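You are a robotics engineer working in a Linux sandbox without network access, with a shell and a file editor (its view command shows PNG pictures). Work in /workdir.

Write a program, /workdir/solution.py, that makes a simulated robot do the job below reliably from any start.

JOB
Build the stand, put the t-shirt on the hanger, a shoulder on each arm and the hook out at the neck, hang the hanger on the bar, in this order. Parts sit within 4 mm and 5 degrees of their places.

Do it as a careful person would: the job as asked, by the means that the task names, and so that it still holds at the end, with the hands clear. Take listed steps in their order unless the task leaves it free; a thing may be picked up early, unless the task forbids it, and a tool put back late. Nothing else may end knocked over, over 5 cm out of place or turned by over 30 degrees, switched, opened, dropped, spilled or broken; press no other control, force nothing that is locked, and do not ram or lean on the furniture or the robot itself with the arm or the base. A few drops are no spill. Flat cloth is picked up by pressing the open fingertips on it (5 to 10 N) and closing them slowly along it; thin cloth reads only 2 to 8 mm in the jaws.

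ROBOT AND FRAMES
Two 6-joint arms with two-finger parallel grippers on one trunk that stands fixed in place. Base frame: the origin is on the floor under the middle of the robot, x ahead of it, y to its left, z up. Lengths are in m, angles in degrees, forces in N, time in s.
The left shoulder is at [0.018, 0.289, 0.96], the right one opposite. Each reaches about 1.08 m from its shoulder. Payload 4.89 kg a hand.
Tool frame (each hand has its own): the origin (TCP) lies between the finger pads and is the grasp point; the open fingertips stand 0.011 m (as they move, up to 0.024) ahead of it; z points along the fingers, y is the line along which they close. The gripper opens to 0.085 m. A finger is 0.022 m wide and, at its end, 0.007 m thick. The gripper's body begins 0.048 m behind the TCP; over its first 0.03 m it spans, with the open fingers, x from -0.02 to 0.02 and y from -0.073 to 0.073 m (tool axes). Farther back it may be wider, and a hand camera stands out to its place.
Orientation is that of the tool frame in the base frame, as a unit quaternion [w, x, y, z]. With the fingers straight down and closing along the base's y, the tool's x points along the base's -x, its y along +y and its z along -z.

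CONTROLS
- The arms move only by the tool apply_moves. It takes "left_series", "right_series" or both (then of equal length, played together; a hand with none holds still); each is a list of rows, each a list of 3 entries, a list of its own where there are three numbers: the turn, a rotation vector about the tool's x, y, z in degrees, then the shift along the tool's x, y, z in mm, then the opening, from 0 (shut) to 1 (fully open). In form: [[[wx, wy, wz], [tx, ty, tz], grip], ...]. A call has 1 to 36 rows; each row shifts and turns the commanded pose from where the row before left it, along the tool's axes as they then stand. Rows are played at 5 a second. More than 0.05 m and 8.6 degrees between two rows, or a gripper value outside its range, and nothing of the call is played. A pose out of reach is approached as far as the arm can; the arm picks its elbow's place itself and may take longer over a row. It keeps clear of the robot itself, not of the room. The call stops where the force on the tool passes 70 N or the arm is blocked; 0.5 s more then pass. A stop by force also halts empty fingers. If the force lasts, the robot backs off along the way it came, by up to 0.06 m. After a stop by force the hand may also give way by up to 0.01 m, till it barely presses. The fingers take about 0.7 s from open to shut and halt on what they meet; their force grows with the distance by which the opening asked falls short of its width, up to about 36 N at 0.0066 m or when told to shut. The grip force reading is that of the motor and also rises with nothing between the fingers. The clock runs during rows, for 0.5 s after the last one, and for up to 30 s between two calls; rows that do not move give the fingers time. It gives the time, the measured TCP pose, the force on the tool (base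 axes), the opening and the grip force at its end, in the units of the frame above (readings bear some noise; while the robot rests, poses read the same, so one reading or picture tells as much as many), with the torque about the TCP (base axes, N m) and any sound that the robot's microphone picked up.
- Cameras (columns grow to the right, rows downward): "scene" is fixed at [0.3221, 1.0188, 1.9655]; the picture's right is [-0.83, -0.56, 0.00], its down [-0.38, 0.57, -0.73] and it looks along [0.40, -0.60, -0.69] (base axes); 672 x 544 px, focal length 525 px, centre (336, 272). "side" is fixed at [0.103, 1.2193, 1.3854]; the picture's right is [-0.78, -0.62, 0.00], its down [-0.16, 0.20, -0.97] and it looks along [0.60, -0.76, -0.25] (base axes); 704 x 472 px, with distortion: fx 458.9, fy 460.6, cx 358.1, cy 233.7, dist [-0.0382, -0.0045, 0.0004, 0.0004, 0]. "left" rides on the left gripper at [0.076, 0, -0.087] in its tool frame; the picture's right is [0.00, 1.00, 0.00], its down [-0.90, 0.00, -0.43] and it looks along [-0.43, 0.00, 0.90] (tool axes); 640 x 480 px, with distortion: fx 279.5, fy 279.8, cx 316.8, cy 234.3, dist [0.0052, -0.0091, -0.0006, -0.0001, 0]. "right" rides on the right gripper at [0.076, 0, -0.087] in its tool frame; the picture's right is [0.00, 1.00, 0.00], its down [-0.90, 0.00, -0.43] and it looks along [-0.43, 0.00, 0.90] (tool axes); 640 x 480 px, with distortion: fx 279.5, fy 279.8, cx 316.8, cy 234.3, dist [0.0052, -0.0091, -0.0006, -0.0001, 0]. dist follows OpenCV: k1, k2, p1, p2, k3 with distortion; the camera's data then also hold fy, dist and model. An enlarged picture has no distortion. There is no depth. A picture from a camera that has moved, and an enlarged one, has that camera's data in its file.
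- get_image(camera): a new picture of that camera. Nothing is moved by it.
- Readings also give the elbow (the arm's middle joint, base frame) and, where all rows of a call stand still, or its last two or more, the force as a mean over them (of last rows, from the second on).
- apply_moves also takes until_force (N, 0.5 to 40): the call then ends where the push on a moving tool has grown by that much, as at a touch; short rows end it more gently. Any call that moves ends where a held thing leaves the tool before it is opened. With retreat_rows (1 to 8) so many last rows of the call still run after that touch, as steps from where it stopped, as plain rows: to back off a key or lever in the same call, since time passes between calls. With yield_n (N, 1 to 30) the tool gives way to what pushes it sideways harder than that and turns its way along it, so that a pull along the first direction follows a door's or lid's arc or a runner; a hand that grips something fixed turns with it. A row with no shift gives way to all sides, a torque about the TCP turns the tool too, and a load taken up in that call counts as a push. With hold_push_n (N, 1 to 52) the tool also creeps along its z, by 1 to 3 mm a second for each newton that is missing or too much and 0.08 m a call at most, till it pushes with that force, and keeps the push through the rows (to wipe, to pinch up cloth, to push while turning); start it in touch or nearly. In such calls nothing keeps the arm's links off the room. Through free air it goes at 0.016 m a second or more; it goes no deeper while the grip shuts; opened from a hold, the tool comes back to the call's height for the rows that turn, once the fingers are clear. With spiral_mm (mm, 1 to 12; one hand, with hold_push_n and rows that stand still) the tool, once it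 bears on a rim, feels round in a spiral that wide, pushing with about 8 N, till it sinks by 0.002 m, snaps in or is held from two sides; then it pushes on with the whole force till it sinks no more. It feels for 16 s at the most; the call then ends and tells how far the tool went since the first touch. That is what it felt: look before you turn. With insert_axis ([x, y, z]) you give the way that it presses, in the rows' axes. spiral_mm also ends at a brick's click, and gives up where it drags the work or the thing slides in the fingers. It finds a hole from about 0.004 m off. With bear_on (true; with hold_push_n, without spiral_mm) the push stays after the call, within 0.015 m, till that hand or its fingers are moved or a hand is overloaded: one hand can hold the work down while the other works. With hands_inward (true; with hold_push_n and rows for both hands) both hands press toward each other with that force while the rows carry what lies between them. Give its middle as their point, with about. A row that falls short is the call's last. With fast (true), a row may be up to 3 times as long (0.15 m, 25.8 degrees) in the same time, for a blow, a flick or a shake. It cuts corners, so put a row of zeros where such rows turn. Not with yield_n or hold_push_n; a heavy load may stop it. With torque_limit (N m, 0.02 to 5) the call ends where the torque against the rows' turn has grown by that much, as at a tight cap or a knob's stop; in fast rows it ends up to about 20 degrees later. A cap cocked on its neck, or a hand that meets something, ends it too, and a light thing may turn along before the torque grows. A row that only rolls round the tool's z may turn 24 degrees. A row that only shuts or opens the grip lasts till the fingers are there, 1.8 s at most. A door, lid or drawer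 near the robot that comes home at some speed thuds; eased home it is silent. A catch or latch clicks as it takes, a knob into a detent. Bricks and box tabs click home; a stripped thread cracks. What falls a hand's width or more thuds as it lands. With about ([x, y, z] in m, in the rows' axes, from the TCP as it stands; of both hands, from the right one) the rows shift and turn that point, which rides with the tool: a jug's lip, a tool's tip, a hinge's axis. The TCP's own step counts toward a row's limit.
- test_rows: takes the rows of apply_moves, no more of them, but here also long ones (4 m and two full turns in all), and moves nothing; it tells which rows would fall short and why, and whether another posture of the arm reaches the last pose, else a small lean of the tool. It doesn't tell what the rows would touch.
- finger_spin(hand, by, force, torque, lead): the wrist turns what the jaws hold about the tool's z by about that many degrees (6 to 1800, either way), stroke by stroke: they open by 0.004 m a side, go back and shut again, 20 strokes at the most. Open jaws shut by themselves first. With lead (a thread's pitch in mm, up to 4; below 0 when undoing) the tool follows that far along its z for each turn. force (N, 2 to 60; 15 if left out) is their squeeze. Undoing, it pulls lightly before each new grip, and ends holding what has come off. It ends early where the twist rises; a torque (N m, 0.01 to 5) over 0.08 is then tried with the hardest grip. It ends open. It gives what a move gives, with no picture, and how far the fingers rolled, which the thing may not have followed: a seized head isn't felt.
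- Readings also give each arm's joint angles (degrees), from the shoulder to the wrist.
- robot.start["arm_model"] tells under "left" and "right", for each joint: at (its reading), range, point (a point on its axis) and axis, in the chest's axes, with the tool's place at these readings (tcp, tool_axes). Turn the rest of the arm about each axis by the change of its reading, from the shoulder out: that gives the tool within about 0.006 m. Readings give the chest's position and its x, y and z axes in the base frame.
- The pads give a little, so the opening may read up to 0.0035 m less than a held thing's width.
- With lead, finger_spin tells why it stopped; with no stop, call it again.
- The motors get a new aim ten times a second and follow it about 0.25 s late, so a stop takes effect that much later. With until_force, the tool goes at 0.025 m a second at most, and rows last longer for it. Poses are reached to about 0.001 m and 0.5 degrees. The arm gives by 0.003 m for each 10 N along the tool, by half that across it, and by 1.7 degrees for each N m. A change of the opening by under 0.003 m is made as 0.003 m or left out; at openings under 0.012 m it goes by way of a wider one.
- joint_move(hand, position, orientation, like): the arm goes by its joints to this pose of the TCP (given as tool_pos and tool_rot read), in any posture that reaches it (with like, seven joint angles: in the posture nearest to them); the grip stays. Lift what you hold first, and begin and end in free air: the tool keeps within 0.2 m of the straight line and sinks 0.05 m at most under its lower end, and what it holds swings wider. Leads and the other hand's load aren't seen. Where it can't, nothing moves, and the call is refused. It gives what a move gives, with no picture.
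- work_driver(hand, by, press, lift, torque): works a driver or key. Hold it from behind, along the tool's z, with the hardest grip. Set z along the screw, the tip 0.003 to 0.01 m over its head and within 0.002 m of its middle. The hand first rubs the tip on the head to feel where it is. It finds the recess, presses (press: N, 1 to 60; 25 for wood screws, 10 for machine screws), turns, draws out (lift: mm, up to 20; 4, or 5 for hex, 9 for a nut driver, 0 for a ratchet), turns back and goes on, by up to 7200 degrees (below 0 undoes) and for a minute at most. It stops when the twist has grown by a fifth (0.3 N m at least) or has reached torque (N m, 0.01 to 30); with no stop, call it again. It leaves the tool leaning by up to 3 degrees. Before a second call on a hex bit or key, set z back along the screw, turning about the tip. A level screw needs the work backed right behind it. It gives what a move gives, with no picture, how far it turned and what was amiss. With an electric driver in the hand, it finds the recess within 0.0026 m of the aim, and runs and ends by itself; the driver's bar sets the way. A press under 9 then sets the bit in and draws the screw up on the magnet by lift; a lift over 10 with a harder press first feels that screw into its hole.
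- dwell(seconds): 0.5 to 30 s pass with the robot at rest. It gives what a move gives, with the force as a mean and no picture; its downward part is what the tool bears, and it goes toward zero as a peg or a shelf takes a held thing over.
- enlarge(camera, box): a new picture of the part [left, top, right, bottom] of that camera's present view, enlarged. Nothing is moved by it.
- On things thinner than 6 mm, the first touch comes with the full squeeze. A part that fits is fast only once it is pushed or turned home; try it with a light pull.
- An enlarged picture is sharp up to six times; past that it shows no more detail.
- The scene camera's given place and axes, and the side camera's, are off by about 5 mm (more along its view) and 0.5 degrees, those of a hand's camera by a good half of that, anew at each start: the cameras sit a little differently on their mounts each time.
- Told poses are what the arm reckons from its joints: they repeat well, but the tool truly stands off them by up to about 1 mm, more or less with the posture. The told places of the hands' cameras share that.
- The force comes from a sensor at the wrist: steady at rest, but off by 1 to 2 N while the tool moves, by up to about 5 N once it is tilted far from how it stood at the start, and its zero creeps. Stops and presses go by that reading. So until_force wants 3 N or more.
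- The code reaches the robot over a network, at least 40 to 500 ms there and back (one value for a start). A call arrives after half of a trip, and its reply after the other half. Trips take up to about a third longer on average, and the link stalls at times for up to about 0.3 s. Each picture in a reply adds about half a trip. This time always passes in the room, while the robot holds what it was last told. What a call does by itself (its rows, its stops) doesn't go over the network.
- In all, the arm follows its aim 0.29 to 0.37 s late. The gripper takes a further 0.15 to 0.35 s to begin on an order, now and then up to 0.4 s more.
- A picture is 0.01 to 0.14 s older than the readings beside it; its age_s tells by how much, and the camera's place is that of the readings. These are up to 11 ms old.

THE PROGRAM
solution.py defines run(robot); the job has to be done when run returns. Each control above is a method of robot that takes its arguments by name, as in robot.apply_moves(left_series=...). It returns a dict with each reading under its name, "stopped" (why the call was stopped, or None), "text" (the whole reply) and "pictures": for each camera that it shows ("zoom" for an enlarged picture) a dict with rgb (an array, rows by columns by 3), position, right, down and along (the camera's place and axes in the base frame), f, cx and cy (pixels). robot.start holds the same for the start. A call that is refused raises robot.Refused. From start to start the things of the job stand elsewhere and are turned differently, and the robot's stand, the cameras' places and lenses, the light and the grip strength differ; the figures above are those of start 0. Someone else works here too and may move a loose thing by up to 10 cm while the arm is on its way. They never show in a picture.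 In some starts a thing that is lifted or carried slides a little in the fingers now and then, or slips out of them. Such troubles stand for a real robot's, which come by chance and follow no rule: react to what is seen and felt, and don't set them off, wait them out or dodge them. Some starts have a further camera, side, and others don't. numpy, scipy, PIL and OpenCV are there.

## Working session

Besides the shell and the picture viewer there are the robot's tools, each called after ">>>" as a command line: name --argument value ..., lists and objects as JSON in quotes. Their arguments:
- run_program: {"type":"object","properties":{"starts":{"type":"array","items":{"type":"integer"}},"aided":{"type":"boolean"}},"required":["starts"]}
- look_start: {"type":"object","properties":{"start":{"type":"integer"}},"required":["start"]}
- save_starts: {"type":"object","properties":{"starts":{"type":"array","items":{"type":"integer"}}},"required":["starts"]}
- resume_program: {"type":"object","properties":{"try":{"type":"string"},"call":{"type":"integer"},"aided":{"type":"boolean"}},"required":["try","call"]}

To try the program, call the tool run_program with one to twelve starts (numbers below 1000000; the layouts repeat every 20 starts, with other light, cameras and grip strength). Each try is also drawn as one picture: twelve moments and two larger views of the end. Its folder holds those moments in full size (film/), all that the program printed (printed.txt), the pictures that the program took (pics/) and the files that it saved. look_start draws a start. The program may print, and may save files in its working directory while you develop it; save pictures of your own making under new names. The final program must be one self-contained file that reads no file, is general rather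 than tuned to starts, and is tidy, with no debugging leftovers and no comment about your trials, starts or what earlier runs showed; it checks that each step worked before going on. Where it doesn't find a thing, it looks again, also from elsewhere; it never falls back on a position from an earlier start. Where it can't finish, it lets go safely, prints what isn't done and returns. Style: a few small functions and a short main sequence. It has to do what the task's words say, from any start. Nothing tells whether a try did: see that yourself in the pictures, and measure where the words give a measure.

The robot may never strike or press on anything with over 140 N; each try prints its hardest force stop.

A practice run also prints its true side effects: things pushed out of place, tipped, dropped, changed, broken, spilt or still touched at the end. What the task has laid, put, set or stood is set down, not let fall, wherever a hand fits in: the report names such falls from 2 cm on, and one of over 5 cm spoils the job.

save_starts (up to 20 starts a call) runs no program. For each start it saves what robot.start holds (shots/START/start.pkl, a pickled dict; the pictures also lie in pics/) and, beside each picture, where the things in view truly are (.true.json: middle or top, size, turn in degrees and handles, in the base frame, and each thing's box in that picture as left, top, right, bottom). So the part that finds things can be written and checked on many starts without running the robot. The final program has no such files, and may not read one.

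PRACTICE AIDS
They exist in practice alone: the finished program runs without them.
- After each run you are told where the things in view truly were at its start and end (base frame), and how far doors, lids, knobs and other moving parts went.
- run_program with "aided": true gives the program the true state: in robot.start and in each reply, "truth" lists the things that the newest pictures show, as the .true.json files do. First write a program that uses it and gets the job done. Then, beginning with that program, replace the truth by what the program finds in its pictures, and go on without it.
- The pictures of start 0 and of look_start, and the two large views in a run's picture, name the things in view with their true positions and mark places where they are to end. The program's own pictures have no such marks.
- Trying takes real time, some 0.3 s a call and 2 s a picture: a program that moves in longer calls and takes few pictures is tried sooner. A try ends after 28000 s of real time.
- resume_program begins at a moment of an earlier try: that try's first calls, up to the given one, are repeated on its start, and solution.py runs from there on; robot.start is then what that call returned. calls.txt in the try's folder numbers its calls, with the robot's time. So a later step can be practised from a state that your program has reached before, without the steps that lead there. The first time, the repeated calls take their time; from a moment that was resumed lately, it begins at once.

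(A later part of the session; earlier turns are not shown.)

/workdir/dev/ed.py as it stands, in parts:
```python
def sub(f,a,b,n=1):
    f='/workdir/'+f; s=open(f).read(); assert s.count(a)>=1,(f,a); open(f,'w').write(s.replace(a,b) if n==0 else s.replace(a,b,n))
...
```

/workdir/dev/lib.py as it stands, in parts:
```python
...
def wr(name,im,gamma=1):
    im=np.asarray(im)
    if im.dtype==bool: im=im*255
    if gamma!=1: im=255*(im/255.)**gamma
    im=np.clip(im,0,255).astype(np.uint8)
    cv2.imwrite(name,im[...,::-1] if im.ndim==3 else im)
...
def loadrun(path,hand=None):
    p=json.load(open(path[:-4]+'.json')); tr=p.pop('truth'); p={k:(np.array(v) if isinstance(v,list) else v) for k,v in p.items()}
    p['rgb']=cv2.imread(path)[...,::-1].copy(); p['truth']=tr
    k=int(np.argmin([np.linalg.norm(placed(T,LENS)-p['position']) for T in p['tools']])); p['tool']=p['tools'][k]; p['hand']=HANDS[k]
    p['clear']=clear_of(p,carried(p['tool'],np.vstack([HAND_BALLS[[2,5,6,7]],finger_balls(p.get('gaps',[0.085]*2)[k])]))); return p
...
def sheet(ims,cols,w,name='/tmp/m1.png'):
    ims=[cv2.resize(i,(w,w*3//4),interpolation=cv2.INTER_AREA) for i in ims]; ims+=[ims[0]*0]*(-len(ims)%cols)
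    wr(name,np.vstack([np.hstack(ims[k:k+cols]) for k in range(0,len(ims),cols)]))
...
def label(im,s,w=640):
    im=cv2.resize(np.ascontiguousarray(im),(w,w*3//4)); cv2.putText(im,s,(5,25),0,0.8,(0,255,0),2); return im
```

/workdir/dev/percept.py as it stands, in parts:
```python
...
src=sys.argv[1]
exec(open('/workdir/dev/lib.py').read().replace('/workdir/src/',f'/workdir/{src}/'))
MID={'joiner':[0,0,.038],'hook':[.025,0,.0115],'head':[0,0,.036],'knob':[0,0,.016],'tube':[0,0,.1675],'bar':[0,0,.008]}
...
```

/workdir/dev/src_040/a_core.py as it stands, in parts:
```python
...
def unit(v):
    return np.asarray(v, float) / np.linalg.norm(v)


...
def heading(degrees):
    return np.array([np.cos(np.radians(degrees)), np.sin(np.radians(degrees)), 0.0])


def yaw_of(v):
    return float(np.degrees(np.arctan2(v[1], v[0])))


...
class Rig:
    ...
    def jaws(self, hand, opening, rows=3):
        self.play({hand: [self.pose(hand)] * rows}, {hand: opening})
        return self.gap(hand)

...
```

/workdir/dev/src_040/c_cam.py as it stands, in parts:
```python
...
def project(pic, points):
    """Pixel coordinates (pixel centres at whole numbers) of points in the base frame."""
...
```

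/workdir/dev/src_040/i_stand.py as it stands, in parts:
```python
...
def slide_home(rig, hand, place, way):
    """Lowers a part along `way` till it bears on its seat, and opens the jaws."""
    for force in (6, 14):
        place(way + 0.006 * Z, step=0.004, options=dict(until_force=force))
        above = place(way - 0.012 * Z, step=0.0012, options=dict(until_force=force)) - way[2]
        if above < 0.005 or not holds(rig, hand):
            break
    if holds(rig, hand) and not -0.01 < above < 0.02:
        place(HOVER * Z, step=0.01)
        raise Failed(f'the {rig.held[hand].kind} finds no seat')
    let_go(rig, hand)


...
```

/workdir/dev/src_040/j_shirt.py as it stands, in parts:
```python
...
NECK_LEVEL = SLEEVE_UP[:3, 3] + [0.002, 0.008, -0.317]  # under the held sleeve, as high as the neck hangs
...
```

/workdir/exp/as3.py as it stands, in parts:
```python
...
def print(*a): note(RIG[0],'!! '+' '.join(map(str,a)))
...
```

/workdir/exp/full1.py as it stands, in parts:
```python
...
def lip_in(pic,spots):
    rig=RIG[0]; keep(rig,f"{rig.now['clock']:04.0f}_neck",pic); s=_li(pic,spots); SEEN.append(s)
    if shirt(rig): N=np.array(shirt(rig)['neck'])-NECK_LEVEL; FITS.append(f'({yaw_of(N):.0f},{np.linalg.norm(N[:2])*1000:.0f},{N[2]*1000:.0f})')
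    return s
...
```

```bash
cd /workdir; grep -ho "home z 1.41[0-9]*\|home z 1.40[0-9]*" runs/04*_start*/log.txt runs/03[48]_start*/log.txt | awk '{print $3}' | sort | tr '\n' ' '; cat dev/ed.py; cat src/j_shirt.py; sed -n '/t=8[0-9][0-9]/,$p' runs/040_start360/log.txt | cut -c1-220 | head -60
```

```text
1.4148 1.4148 1.4148 1.4149 1.4150 1.4151 1.4152 1.4154 1.4155 1.4155 1.4155 1.4156 1.4157 1.4158 1.4158 1.4158 1.4159 1.4161 1.4162 1.4164 1.4165 1.4166 1.4166 1.4166 1.4167 1.4169 1.4184 def sub(f,a,b,n=1):
    f='/workdir/'+f; s=open(f).read(); assert s.count(a)>=1,(f,a); open(f,'w').write(s.replace(a,b) if n==0 else s.replace(a,b,n))
def cut(f,start,end,new):
    f='/workdir/'+f; s=open(f).read(); i=s.index(start); j=s.index(end,i) if end else len(s); open(f,'w').write(s[:i]+new+s[j:])
A,B,C,D,E_,F,G,H,S,J=['src/'+n+'.py' for n in 'a_core b_kin c_cam d_plan e_parts f_see g_find h_hold i_stand j_shirt'.split()]


# ---------------------------------------------------------------- spreading the shirt

SLEEVE_UP = tool([0.6, 0.24, 1.4], -20, 15, 28)
NECK_LEVEL = SLEEVE_UP[:3, 3] + [0.002, 0.008, -0.317]  # under the held sleeve, as high as the neck hangs
FINGERTIP, COLLAR_HEIGHT = 0.024, 0.05
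# Headings and offsets of the jaws: beside the edge of an open neck, or right into a narrow one.
PINCHES = [(122, [0, 0, 0]), (148, [0.005, -0.008, 0.008]), (135, [0, -0.004, 0.012]), (115, [-0.005, 0.002, 0.002])]


def has_cloth(rig, hand):
    return 0.0005 < rig.gap(hand) < 0.012


def bench(rig):
    """Where the collar is laid down: x runs toward the hem, y toward the sleeve that the left hand holds."""
    B = rail(rig)
    return frame([B[0, 3] - 0.3, 0.02, TABLE], turn(Z, -8) @ B[:3, :3])


def sleeve_in(pics, near):
    """The corner of the cloth that lies nearest to the left hand."""
    view = TopView(pics, [*near[:2], 0.733], (0.3, 0.3), 0.002)
    cloth = ndimage.binary_opening(ndimage.binary_closing(view.share['purple'] > 0.9, iterations=2), iterations=3)
    labels, count = ndimage.label(cloth)
    sizes = np.bincount(labels.ravel())[1:] * view.pixel ** 2
    if not count or sizes.max() < 0.012:
        raise Failed('the shirt is not in sight')
    heap = view.point(np.argwhere(labels == 1 + sizes.argmax())[:, ::-1])
    reach = heap @ heading(135)
    return heap[reach > reach.max() - 0.008].mean(0) + [-0.002, 0.008, 0]


def hoist_sleeve(rig, attempt):
    """Pinches the tip of the sleeve and draws it up till the shirt hangs free."""
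    if rig.sleeve is None:
        survey(rig, attempt)
    if rig.sleeve is None:
        raise Failed('the shirt is not in sight')
    near, rig.sleeve, rig.fixed['shirt'] = rig.sleeve, None, NOTHING
    spots = near - 0.07 * Y, near + 0.07 * Y
    rig.sleeve = sleeve_in([look_at(rig, 'left', spot, 0.9, from_above('left', spot, 0.36)) for spot in spots], near + [0.08, -0.07, 0])
    T = tool([*rig.sleeve[:2], TABLE + FINGERTIP], 135)
    travel(rig, 'right', neck_view(75), 1)
    travel(rig, 'left', shifted(T, 0.1 * Z), 0.6)
    rig.go('left', [shifted(T, 0.02 * Z), T], step=0.03)
    rig.jaws('left', 0, 1)
    if has_cloth(rig, 'left'):
        rig.go('left', [shifted(T, 0.256 * Z), tool(SLEEVE_UP[:3, 3] + 0.12 * Y, 45, 8), SLEEVE_UP], step=0.048, swing=8.5, rest=8)
    if not has_cloth(rig, 'left'):
        let_go(rig, 'left', 0.1 * Z)
        raise Failed('the left hand has no hold of the sleeve')


def put_sleeve_down(rig):
    """Lets the hanging shirt down on the table and draws the sleeve out to the left, where it can be taken anew."""
    x = bench(rig)[0, 3]
    way = [tool([x + 0.08, 0.3, 1.3], 20, 8), tool([x + 0.1, 0.36, 0.95], 90), tool([x + 0.04, 0.62, TABLE + 0.035], 135)]
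    rig.go('left', way, step=0.048, swing=8.5)
    rig.sleeve = way[-1][:3, 3]
    let_go(rig, 'left', 0.1 * Z)


def neck_view(yaw):
    return sighting(NECK_LEVEL - 0.055 * Y, 0.24, yaw, 90, 0, 25)


def cloth_on(pic, grid):
    """Which points of a grid a picture shows as cloth, and how bright."""
    pixels = project(pic, grid)
    r, g, b = np.moveaxis(cv2.GaussianBlur(sample(pic['rgb'].astype(np.float32), pixels), (0, 0), 1), -1, 0)
    return (r > 1.35 * g) & (b > 0.88 * g - 3) & (sample(pic['clear'], pixels) > 0.99), r


def lip_in(pic, spots):
    """For each of the spots at the neck's level, how clearly a picture shows the right edge of a dark, slanting slit there."""
    middle = NECK_LEVEL - 0.055 * Y
    ahead, toward = middle - pic['position'], spots - pic['position']
    across = unit(np.cross(ahead, Z))
    down, right = np.mgrid[-12:13, -130:130][..., None] / 1000
    darkness = []
    for slant in np.arange(-0.2, 0.9, 0.15):
        cloth, red = cloth_on(pic, middle + (right + slant * down) * across - down * Z)
        darkness.append((cloth * np.log(np.clip(np.median(np.r_[red[cloth], 1]) / (red + 1), 1, 4))).mean(0))
    edges = ndimage.correlate1d(darkness, [0.15, 0.2, 0.3, 0.35, 0, -0.45, -0.35, -0.2, 0]).max(0)
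    return np.interp((toward @ across) * (ahead @ ahead) / (toward @ ahead), right[0, :, 0], edges)


def find_neck(rig):
    """The middle of the collar's back edge; None if it is hidden."""
    spots = NECK_LEVEL + np.array([radius * heading(yaw) for radius in np.arange(0.03, 0.09, 0.001) for yaw in range(-170, -10)])
    scores = []
    for yaw in (75, 50, 25):
        rig.go('right', neck_view(yaw), step=0.048, swing=8.5, grips={'right': 1})
        scores.append(lip_in(rig.picture('right'), spots))
    best = np.sum(scores, 0).argmax()
    return spots[best] if np.median(scores, 0)[best] > 0.6 else None


def face_neck(rig):
    """Turns the hanging shirt till its neck faces the right hand; returns where the neck is."""
    for search in (60, -120, 60):
        neck = find_neck(rig)
        off = search if neck is None else -82 - yaw_of(neck - NECK_LEVEL)
        if abs(off) <= 35:
            return neck
        roll = yaw_of(rig.pose('left')[:3, 0] @ SLEEVE_UP[:3, :3]) - off
        rig.go('left', SLEEVE_UP @ frame(0 * Z, turn(Z, np.clip(roll, -110, 70))), swing=8.5, rest=10)
    raise Failed('the neck is not in sight')


def pinch_collar(rig, neck, yaw, offset):
    """Puts one finger into the neck, slides it down toward the shoulder seam and shuts the jaws on the collar's back.

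    Tells whether they hold a single layer."""
    T = tool(neck, yaw_of(neck - NECK_LEVEL) + yaw, 90, -22) @ frame(offset)
    way = [0, 0, -0.006], [0, -0.012, -0.004], [0.004, -0.013, 0.01], [0.035, -0.014, 0.01]
    rig.go('right', [T @ frame(-0.085 * Z), T @ frame(-0.05 * Z)], step=0.048, grips={'right': 0.27})
    rig.go('right', [T @ frame(p) for p in way], step=0.015)
    if rig.jaws('right', 0, 1) <= 0.0022 and has_cloth(rig, 'right'):
        return True
    let_go(rig, 'right', -0.12 * T[:3, 2])
    return False


def collar_up(rig):
    return bench(rig) @ tool([0, 0, COLLAR_HEIGHT + FINGERTIP], 90, 45)


def lay_down(rig):
    """Lays the shirt on its front, with the neck toward the robot, and lets go of the sleeve."""
    span = np.linalg.norm((rig.pose('left') - rig.pose('right'))[:3, 3]) - 0.012
    wide, W = np.sqrt(span ** 2 - 0.1 ** 2) - 0.01, bench(rig)
    way = [(0.155, 0.52, 0), (0.19, 0.36, 0), (0.185, 0.245, 0), (0.09, 0.11 + COLLAR_HEIGHT, 0.4), (0, COLLAR_HEIGHT, 1)]
    left = [W @ tool([x + 0.08 * f, wide, FINGERTIP + max(z - 0.1 * (1 - f), 0.03)], -25, 30, 30 - 60 * f) for x, z, f in way]
    right = [W @ tool([x, 0, FINGERTIP + z], 70 + 20 * f, 45 - 15 * f) for x, z, f in way]
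    rig.move(step=0.048, swing=8.5, rest=3, left=[shifted(blend(rig.pose('left'), left[0], 0.4), [0, 0.04, 0.03]), left[0]],
             right=[blend(rig.pose('right'), right[0], 0.5), right[0]])
    if not has_cloth(rig, 'right') or rig.move(step=0.03, left=left[1:] + left[-1:], right=right[1:] + [collar_up(rig)]):
        raise Failed('the shirt slipped')
    rig.sleeve = left[-1][:3, 3]
    rig.jaws('left', 0.6, 1)
    rig.go('left', shifted(left[-1], [-0.03, 0.04, 0.1]), step=0.048)


def open_neck(rig, attempt):
    """Gets the shirt to lie on its front, with the back of its collar held up by the right hand."""
    retry(rig, hoist_sleeve, 3)
    try:
        if not any(pinch_collar(rig, face_neck(rig), *pinch) for pinch in PINCHES):
            raise Failed('the right hand missed the collar')
        lay_down(rig)
    except Failed:
        let_go(rig, 'right', [-0.03, -0.12, 0.1])
        put_sleeve_down(rig)
        raise
[03:42:40 t=802.8]   mouth [-1.2,0.3,0.4] end [-0.9,0.7,-1.5] 0.9deg #108:77 59 76 60 87 72 88 76
[03:42:50 t=812.6]   pecks -5.9 
[03:43:00 t=817.8]    stop stopped in row 23 (right hand): the force on the tool changed by as much as was asked; the commanded pose now  ['heard: snap'] 
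[03:43:09 t=824.5]   hook yaw -94.8 want -95.5 unseen home z 1.4304 F [-0.3 -0.4 -2.4] 64
[03:43:13 t=827.5]   hook yaw 89.3 want 84.5 unseen #117:69
[03:43:29 t=841.3] steer gaps 0.0075 0.0852 neckR [None] 
[03:43:36 t=847.5] rail off -0.6 yaw -0.4  #118:51
[03:43:38 t=848.7]   hook yaw -94.9 want -95.5 unseen #119:65
[03:43:45 t=857.1]   hook yaw 84.3 want 84.5 unseen #120:70
[03:43:50 t=862.7] rail off -0.2 yaw -0.5  #121:52
[03:43:56 t=869.8] true_up gaps 0.0852 0.0852 neckR [None] 
[03:43:56 t=869.8] build_stand gaps 0.0852 0.0852 neckR [None] 
[03:43:56 t=869.8] state  
[03:44:01 t=874.3] sleeve [0.53 0.63 0.73] err [None] 
[03:46:42 t=894.4] hoist_sleeve gaps 0.0021 0.0852 neckR [None] 
[03:47:59 t=898.2] neck none [0.49 0.41 0.69] 
[03:51:12 t=907.5] neck none [1.36 0.05 0.  ] 
[03:54:45 t=918.1] neck none [0.15 0.59 1.  ] 
[04:01:02 t=934.7] put_sleeve_down gaps 0.0219 0.0852 neckR [None] 
[04:01:02 t=934.7] !! the neck is not in sight; trying again 
[04:01:09 t=942.4] sleeve [0.58 0.6  0.73] err [None] 
[04:07:17 t=964.7] hoist_sleeve gaps 0.0036 0.0852 neckR [None] 
[04:08:52 t=968.6] neck none [0.76 0.45 0.54] 
[04:12:27 t=978.0] neck none [0.   0.52 0.61] 
[04:16:25 t=988.9] neck az -140 [1.04 0.95 0.44] 
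[04:23:08 t=1005.3] put_sleeve_down gaps 0.0237 0.0852 neckR [None] 
[04:23:08 t=1005.3] !! the neck is not in sight; trying again 
[04:23:14 t=1011.2] sleeve [0.61 0.61 0.73] err [None] 
[04:27:56 t=1028.5] hoist_sleeve gaps 0.0027 0.0852 neckR [None] 
[04:29:19 t=1032.4] neck none [1.2  0.47 0.48] 
[04:32:17 t=1041.8] neck none [0.   0.01 0.66] 
[04:35:47 t=1052.4] neck none [0.   1.08 0.16] 
[04:41:00 t=1068.9] put_sleeve_down gaps 0.0228 0.0852 neckR [None] 
[04:41:00 t=1068.9] !! the neck is not in sight; trying again 
[04:41:06 t=1074.7] sleeve [0.6  0.62 0.73] err [None] 
[04:43:51 t=1092.3] hoist_sleeve gaps 0.0024 0.0852 neckR [None] 
[04:44:39 t=1096.2] neck none [0.69 0.34 0.2 ] 
[04:46:26 t=1105.5] neck none [0.1  0.56 0.56] 
[04:48:21 t=1116.1] neck none [1.08 0.15 0.24] 
[04:51:51 t=1134.2] put_sleeve_down gaps 0.0225 0.0852 neckR [None] 
[04:51:51 t=1134.2] !! the neck is not in sight; trying again 
[04:51:56 t=1140.0] sleeve [0.6  0.62 0.73] err [None] 
[04:53:57 t=1157.4] hoist_sleeve gaps 0.0021 0.0852 neckR [None] 
[04:54:33 t=1161.2] neck none [0.44 0.32 0.08] 
[04:55:49 t=1170.5] neck none [0.  0.  0.9] 
[04:57:24 t=1181.3] neck az -145 [0.84 0.73 0.48] 
[05:00:10 t=1197.7] put_sleeve_down gaps 0.0219 0.0852 neckR [None] 
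[05:00:10 t=1197.7] !! the neck is not in sight; trying again 
[05:00:16 t=1204.5] sleeve [0.6  0.62 0.73] err [None] 
[05:02:20 t=1222.8] hoist_sleeve gaps 0.0015 0.0852 neckR [None] 
[05:02:59 t=1226.6] neck none [0.38 0.29 0.34] 
[05:04:27 t=1235.8] neck none [0.   0.03 0.87] 
[05:06:20 t=1246.5] neck none [0.2  0.34 0.36] 
[05:09:36 t=1262.7] put_sleeve_down gaps 0.0216 0.0852 neckR [None] 
[05:09:36 t=1262.7] !! the neck is not in sight; trying again 
[05:09:41 t=1268.6] sleeve [0.6  0.61 0.73] err [None] 
[05:11:45 t=1286.2] hoist_sleeve gaps 0.0027 0.0852 neckR [None] 
[05:12:33 t=1290.3] neck none [0.   1.06 0.2 ] 
[05:13:53 t=1299.5] neck none [0.39 0.61 0.25] 
[05:15:27 t=1310.3] neck none [0.05 0.02 0.02] 
```

```bash
cd /workdir; python3 - <<'E'
exec(open('dev/ed.py').read())
sub(S,'''    """Lowers a part along `way` till it bears on its seat, and opens the jaws."""''','''    """Lowers a part along `way` till it bears on its seat, and opens the jaws. A part that binds in the grip then slides home."""''')
sub(S,"not -0.01 < above < 0.02:","not -0.006 < above < np.clip(-way[2] - 0.01, 0.02, 0.04):")
exec(open('dev/lib.py').read())
fs=sorted(glob.glob('runs/040_start360/*_heap*.png'))[:4]+sorted(glob.glob('runs/040_start360/*_neck.png'))[:12]
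sheet([label(cv2.imread(f)[::-1,::-1,::-1],f.split('/')[-1]) for f in fs],4,500)
E
```

```text
(no output)
```

View /tmp/m1.png

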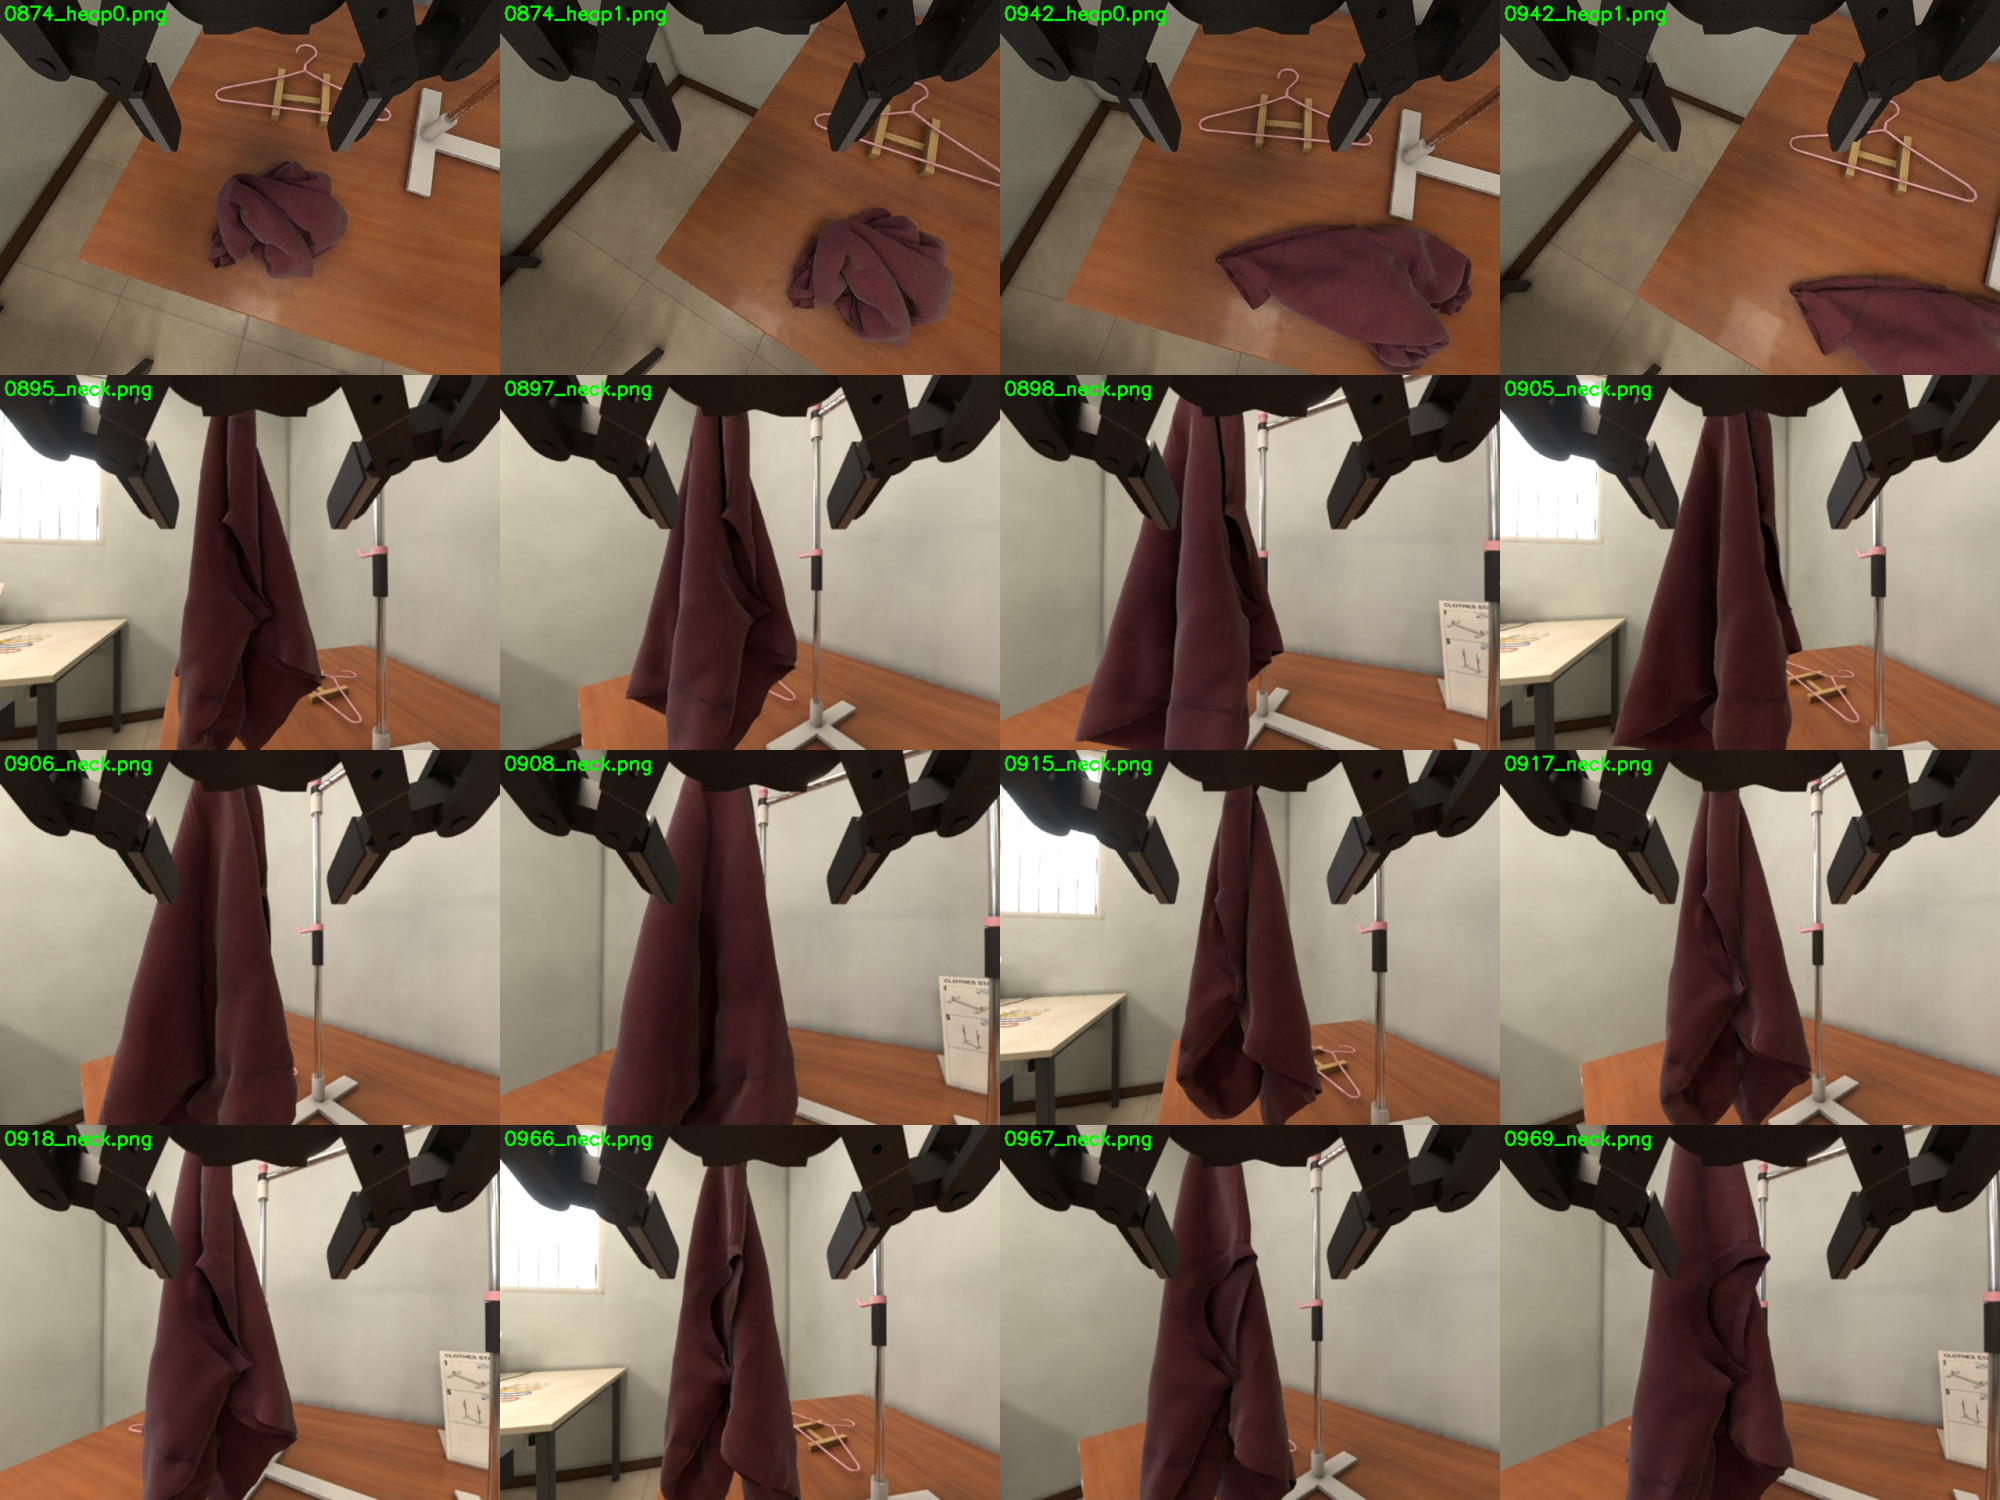

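```bash
cd /workdir; cat dev/necks.py; for f in runs/0[234]*_start*/log.txt; do n=$(grep -c "] neck \(az\|none\)" $f); [ $n -gt 0 ] && echo "$(dirname $f | cut -c6-): $(grep "] neck \(az\|none\)\|pinch_collar\|put_sleeve_down\|hoist_sleeve" $f | head -9 | sed 's/^[^]]*] //; s/neckR \[[^]]*\]//; s/pinch_collar gaps [0-9.]*/P/; s/hoist_sleeve gaps/H/; s/0.085[0-9]*//; s/put_sleeve_down.*/DOWN/; s/neck //; s/  */ /g; s/(.*//' | tr '\n' '|')"; done | cut -c1-260 | tail -75
```

```text
exec(open('/workdir/dev/lib.py').read())
import re
def neck_sets(runs=('026','028')):
    out=[]
    for r in runs:
        for d in sorted(glob.glob(f'/workdir/runs/{r}_start*')):
            fs=sorted(glob.glob(d+'/neck*.png'),key=lambda f:int(re.findall(r'neck(\d+)',f)[0]))
            for k in range(0,len(fs)-1,2): out.append((os.path.basename(d).replace('_start','/')+f'.{k//2}',fs[k:k+2]))
    return out
def patch(p,N,w=60,h=70,s=2.0):
    down, right = np.mgrid[-h:h:1/s, -w:w:1/s][..., None] / 1000
    grid = N + right * unit(np.cross(N - p['position'], Z)) - down * Z
    uv=project(p,grid).astype(np.float32); im=cv2.remap(p['rgb'],uv[...,0],uv[...,1],cv2.INTER_CUBIC)
    im=(255*np.clip(im/170.,0,1)**0.6).astype(np.uint8).copy(); cv2.circle(im,(int(w*s),int(h*s)),2,(0,255,0),-1); return im
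024_start1: az -53 off [-6,2,6] |az -49 off [-5,8,4] |
024_start10: az -54 off [-4,-2,4] |
024_start11: az -38 off [2,16,-1] |az -36 off [3,17,-1] |
024_start12: az -48 off [-5,9,-1] |
024_start13: az -18 off [18,30,2] |az -18 off [16,30,2] |
024_start16: az 6 off [-31,50,36] |az -40 off [-11,24,39] |
024_start2: az -6 off [18,43,1] |az -17 off [11,33,-1] |
024_start5: az -47 off [-24,31,16] |az -39 off [-21,33,14] |
025_start1: az -97 at [46,-0,-318] err [15,7,-20] 0.93 0.80 0.36 1.17|
025_start10: az -87 at [51,0,-318] err [17,6,-24] 0.91 0.72 0.25 1.25|
025_start11: az -20 at [45,-0,-311] err [False] 0.50 0.80 1.25 0.59 0.40|
025_start12: az -20 at [45,-0,-318] err [False] 0.48 0.86 0.91 0.47 0.00|
025_start13: az -84 at [62,-0,-315] err [10,9,-12] 0.98 0.76 0.57 1.28|
025_start16: az -70 at [56,-0,-318] err [0,13,-10] 1.22 1.07|
025_start18: az -69 at [53,-0,-314] err [5,17,-21] 1.02 1.06|
025_start2: az -66 at [66,0,-316] err [7,1,-2] 1.02 0.84 0.89 1.28|
025_start5: az -30 at [38,0,-310] err [False] 0.50 0.60 0.91 0.51 0.34|
026_start1: az -99 at [65,1,-314] lip [-9,2,10] 0.79 1.15|
026_start10: az -58 at [65,6,-316] lip [-2,-7,11] 1.12 1.23|
026_start11: az -82 at [46,3,-315] lip [-8,8,3] 1.12 1.14|
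026_start12: az -103 at [55,0,-317] lip [-8,7,-1] 0.66 1.16|
026_start13: az -92 at [22,2,-331] lip [46,-11,49] 0.54 0.18|az -36 at [15,8,-333] lip [22,-50,-12] 0.18 0.27|
026_start16: az -95 at [48,1,-309] lip [-12,7,5] 1.10 1.31|
026_start18: az -91 at [57,2,-317] lip [-11,13,-5] 0.91 1.21|
026_start2: az -92 at [51,2,-317] lip [-10,2,9] 0.66 1.28|
026_start5: az -81 at [48,3,-318] lip [-4,9,-2] 1.07 1.25|
028_start101: az -87 at [67,2,-312] err [4,-5,5] -4 1.02 1.10|
028_start103: az -64 at [51,5,-318] err [1,2,7] 2 1.11 1.28|
028_start105: az -81 at [55,3,-316] err [-1,3,13] 3 1.23 1.21|
028_start110: az -73 at [57,4,-317] err [8,12,-13] 9 0.92 1.28|
028_start111: az -54 at [47,6,-321] err none 1.21 0.41|az -127 at [69,-3,-325] err none 0.28 1.19|az -48 at [60,7,-328] err [3,-37,11] -30 1.05 1.05|az -49 at [60,7,-328] err [4,-31,10] -25 1.08 1.09|az -49 at [60,7,-328] err [4,-31,10] -25 1.09 1.07|az -51 at
028_start112: az -89 at [51,2,-319] err [-3,10,-9] 11 0.92 1.27|
028_start113: az -105 at [60,-0,-316] err [-23,12,-7] 16 0.85 1.22|
028_start114: az -94 at [43,1,-318] err [-1,-5,15] -4 1.06 1.23|az -86 at [49,3,-319] err [10,-8,5] -7 0.69 0.64|az -82 at [51,3,-319] err [12,-11,2] -9 0.71 0.87|az -82 at [51,3,-319] err [12,-11,2] -9 0.74 0.89|az -82 at [52,3,-319] err [12,-10,1] -8 0.70 0.
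028_start116: az -100 at [57,1,-318] err [8,-7,4] -6 0.53 1.14|
028_start118: az -71 at [59,4,-315] err [3,0,-0] 0 1.23 1.35|
028_start127: az -108 at [47,-1,-323] err [-4,-9,14] -8 0.75 1.29|az -139 at [86,-5,-320] err none 0.27 1.08|az -140 at [60,-5,-326] err none 0.43 1.28|az -161 at [77,-7,-322] err none 0.29 0.33|az -179 at [75,-8,-326] err none 0.22 0.12|az -172 at [79,-8,-324
030_start300: H 0.0022 |az -68 err [3,0,-5] [0.78 0.81 1. ] |P 0.0014 -> True|
030_start301: H 0.002 0.0847 |az -79 err [4,1,3] [1.06 0.93 0.94] |P 0.0017 -> True|
030_start302: H 0.002 |none [0.37 0.54 0.83] |az -60 err [3,-3,-2] [1.02 1.07 0. ] |P 0.0015 -> True|
030_start303: H 0.0025 |none [1.21 0. 0.02] |none [0.12 0.15 0. ] |az -73 err [-0,1,0] [1.15 0.96 1.17] |P 0.0019 -> True|
030_start304: H 0.0016 |az -72 err [-0,2,2] [1.01 0.98 1.11] |P 0.0016 -> True|
030_start306: H 0.002 0.0848 |az -109 err [0,-0,0] [0.17 0.95 1.19] |P 0.002 -> True|
030_start307: H 0.002 0.0846 |az -99 err [2,-1,-3] [0.48 0.88 1.11] |P 0.002 -> True|
030_start309: H 0.0017 |az -105 err [3,-1,1] [0.47 1.07 1.07] |P 0.0017 -> True|
030_start310: H 0.0019 |az -101 err [-6,-1,-2] [0.02 0.88 1.1 ] |P 0.0015 -> True|
034_start314: H 0.0021 0.0848 |az -85 [1.1 0.43 1.2 ] |P 0.0016 -> True|
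034_start316: H 0.002 0.0847 |az -80 [0.9 0.83 1.16] |P 0.0017 -> True|
034_start317: H 0.0023 |az -44 [1.1 1.1 0. ] |az -50 [0.98 1.02 1.31] |P 0.0016 -> True|
034_start318: H 0.0019 0.0848 |az -89 [0.43 0.99 0.72] |P 0.0016 -> True|
034_start319: H 0.002 0.0848 |none [0.37 1.19 0.42] |az -59 [0.88 1.21 0. ] |P 0.0016 -> True|
034_start325: H 0.0019 |az -71 [1.15 0.89 1.16] |P 0.0016 -> True|
034_start328: H 0.0019 |az -91 [1.02 0.96 0.98] |P 0.0016 -> True|
034_start331: H 0.0029 0.0848 |none [0.71 0.42 0.51] |az -49 [0.65 1.03 0.5 ] |P 0.0021 -> True|
038_start342: H 0.0024 0.0847 |az -41 [0.74 0.93 0.97] |az -71 [0.92 0.79 0.81] |P 0.002 -> True|
038_start344: H 0.0023 0.0849 |az -75 [0.89 0.97 1.26] |P 0.0016 -> True|
038_start345: H 0.0019 0.0848 |az -112 [0.32 0.89 1.11] |P 0.0016 -> True|
038_start348: H 0.002 0.0848 |az -93 [0.78 0.89 0.87] |P 0.0016 -> True|
038_start349: H 0.0024 |az -32 [1.02 1.16 0. ] |az -52 [1.05 1.01 1.28] |P 0.0016 -> True|
038_start350: H 0.002 |az -80 [1.14 0.92 1.13] |P 0.0016 -> True|
038_start351: H 0.002 |az -62 [0.89 1.01 1.31] |P 0.0016 -> True|
040_start352: H 0.0025 0.0848 |az -95 [0.54 1.08 0.84] |P 0.0015 -> True|
040_start353: H 0.0019 0.0848 |az -88 [1.05 0.91 1.26] |P 0.0019 -> True|
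040_start355: H 0.0023 0.0849 |az -114 [0.13 0.77 0.95] |P 0.0016 -> True|
040_start356: H 0.002 |az -87 [1.13 0.93 1.14] |P 0.0017 -> True|
040_start357: H 0.0019 |az -69 [0.7 0.54 1.25] |P 0.0016 -> True|
040_start358: H 0.0022 |az -112 [0.29 1.18 1.15] |P 0.0014 -> True|
040_start359: H 0.0017 |none [0.1 0.51 1.15] |az -70 [1.07 1.11 0.11] |P 0.0017 -> True|
040_start360: H 0.0021 |none [0.49 0.41 0.69] |none [1.36 0.05 0. ] |none [0.15 0.59 1. ] |DOWN|H 0.0036 |none [0.76 0.45 0.54] |none [0. 0.52 0.61] |az -140 [1.04 0.95 0.44] |
040_start361: H 0.002 |az -77 [1.01 0.86 1.01] |P 0.0017 -> True|
040_start363: H 0.0021 |az -124 [0.21 0.96 0.88] |az -89 [0.81 0.81 1.28] |P 0.0201 -> False|az -84 [0.85 0.87 1.26] |P 0.0015 -> True|
040_start366: H 0.0019 |az -68 [0.81 0.93 1.23] |P 0.0016 -> True|
```

```bash
cd /workdir; cat > dev/necks3.py <<'E'
exec(open('/workdir/dev/lib.py').read())
def triples(runs=('030','034','038','040')):
    out=[]
    for r in runs:
        for d in sorted(glob.glob(f'/workdir/runs/{r}_start*')):
            fs=sorted(glob.glob(d+'/*_neck.png'))
            if len(fs)%3: print('odd',d,len(fs))
            ps=[loadrun(f) for f in fs]; k=0; n=0
            while k+2<len(ps):
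                ys=[yaw_of(p['along']) for p in ps[k:k+3]]
                if ys[0]>ys[1]>ys[2]: out.append((os.path.basename(d).replace('_start','/')+f'.{n}',ps[k:k+3])); k+=3; n+=1
                else: k+=1
    return out
SPOTS = NECK_LEVEL + np.array([radius * heading(yaw) for radius in np.arange(0.03, 0.09, 0.001) for yaw in range(-170, -10)])
def patch(p,N,w=45,h=75,s=1.4,marks=()):
    down, right = np.mgrid[-h:h:1/s, -w:w:1/s][..., None] / 1000
    grid = N + right * unit(np.cross(N - p['position'], Z)) - down * Z
    uv=project(p,grid).astype(np.float32); im=cv2.remap(p['rgb'],uv[...,0],uv[...,1],cv2.INTER_CUBIC)
    im=(255*np.clip(im/150.,0,1)**0.6).astype(np.uint8).copy(); cv2.circle(im,(int(w*s),int(h*s)),2,(0,255,0),-1)
    for M in marks:
        k=np.unravel_index(np.linalg.norm(uv-project(p,M),axis=-1).argmin(),uv.shape[:2]); cv2.circle(im,(int(k[1]),int(k[0])),2,(0,255,255),-1)
    return im
def board(items,cols=5,name='/tmp/m1.png'):
    ims=[]
    for text,ps,N,marks in items:
        im=np.hstack([patch(p,N,marks=marks) for p in ps]+[np.full((210,6,3),255,np.uint8)]); im=np.vstack([np.zeros((16,im.shape[1],3),np.uint8),im])
        cv2.putText(im,text,(2,12),0,0.45,(0,255,0),1); ims.append(im)
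    ims+=[ims[0]*0]*(-len(ims)%cols); wr(name,np.vstack([np.hstack(ims[k:k+cols]) for k in range(0,len(ims),cols)]))
E
python3 - <<'E'
exec(open('dev/necks3.py').read())
T=triples(); print(len(T)); items=[]
for name,ps in T:
    sc=np.array([lip_in(p,SPOTS) for p in ps]); b=sc.sum(0).argmax(); N=SPOTS[b]
    items.append((f"{name} az{yaw_of(N-NECK_LEVEL):.0f} r{np.linalg.norm(N-NECK_LEVEL)*1000:.0f} {sc[:,b].round(2)}",ps,N,[]))
board([i for i in items if '360' in i[0][:8]]); board([i for i in items if '360' not in i[0][:8]][:45],name='/tmp/m2.png')
E
```

```text
77
```

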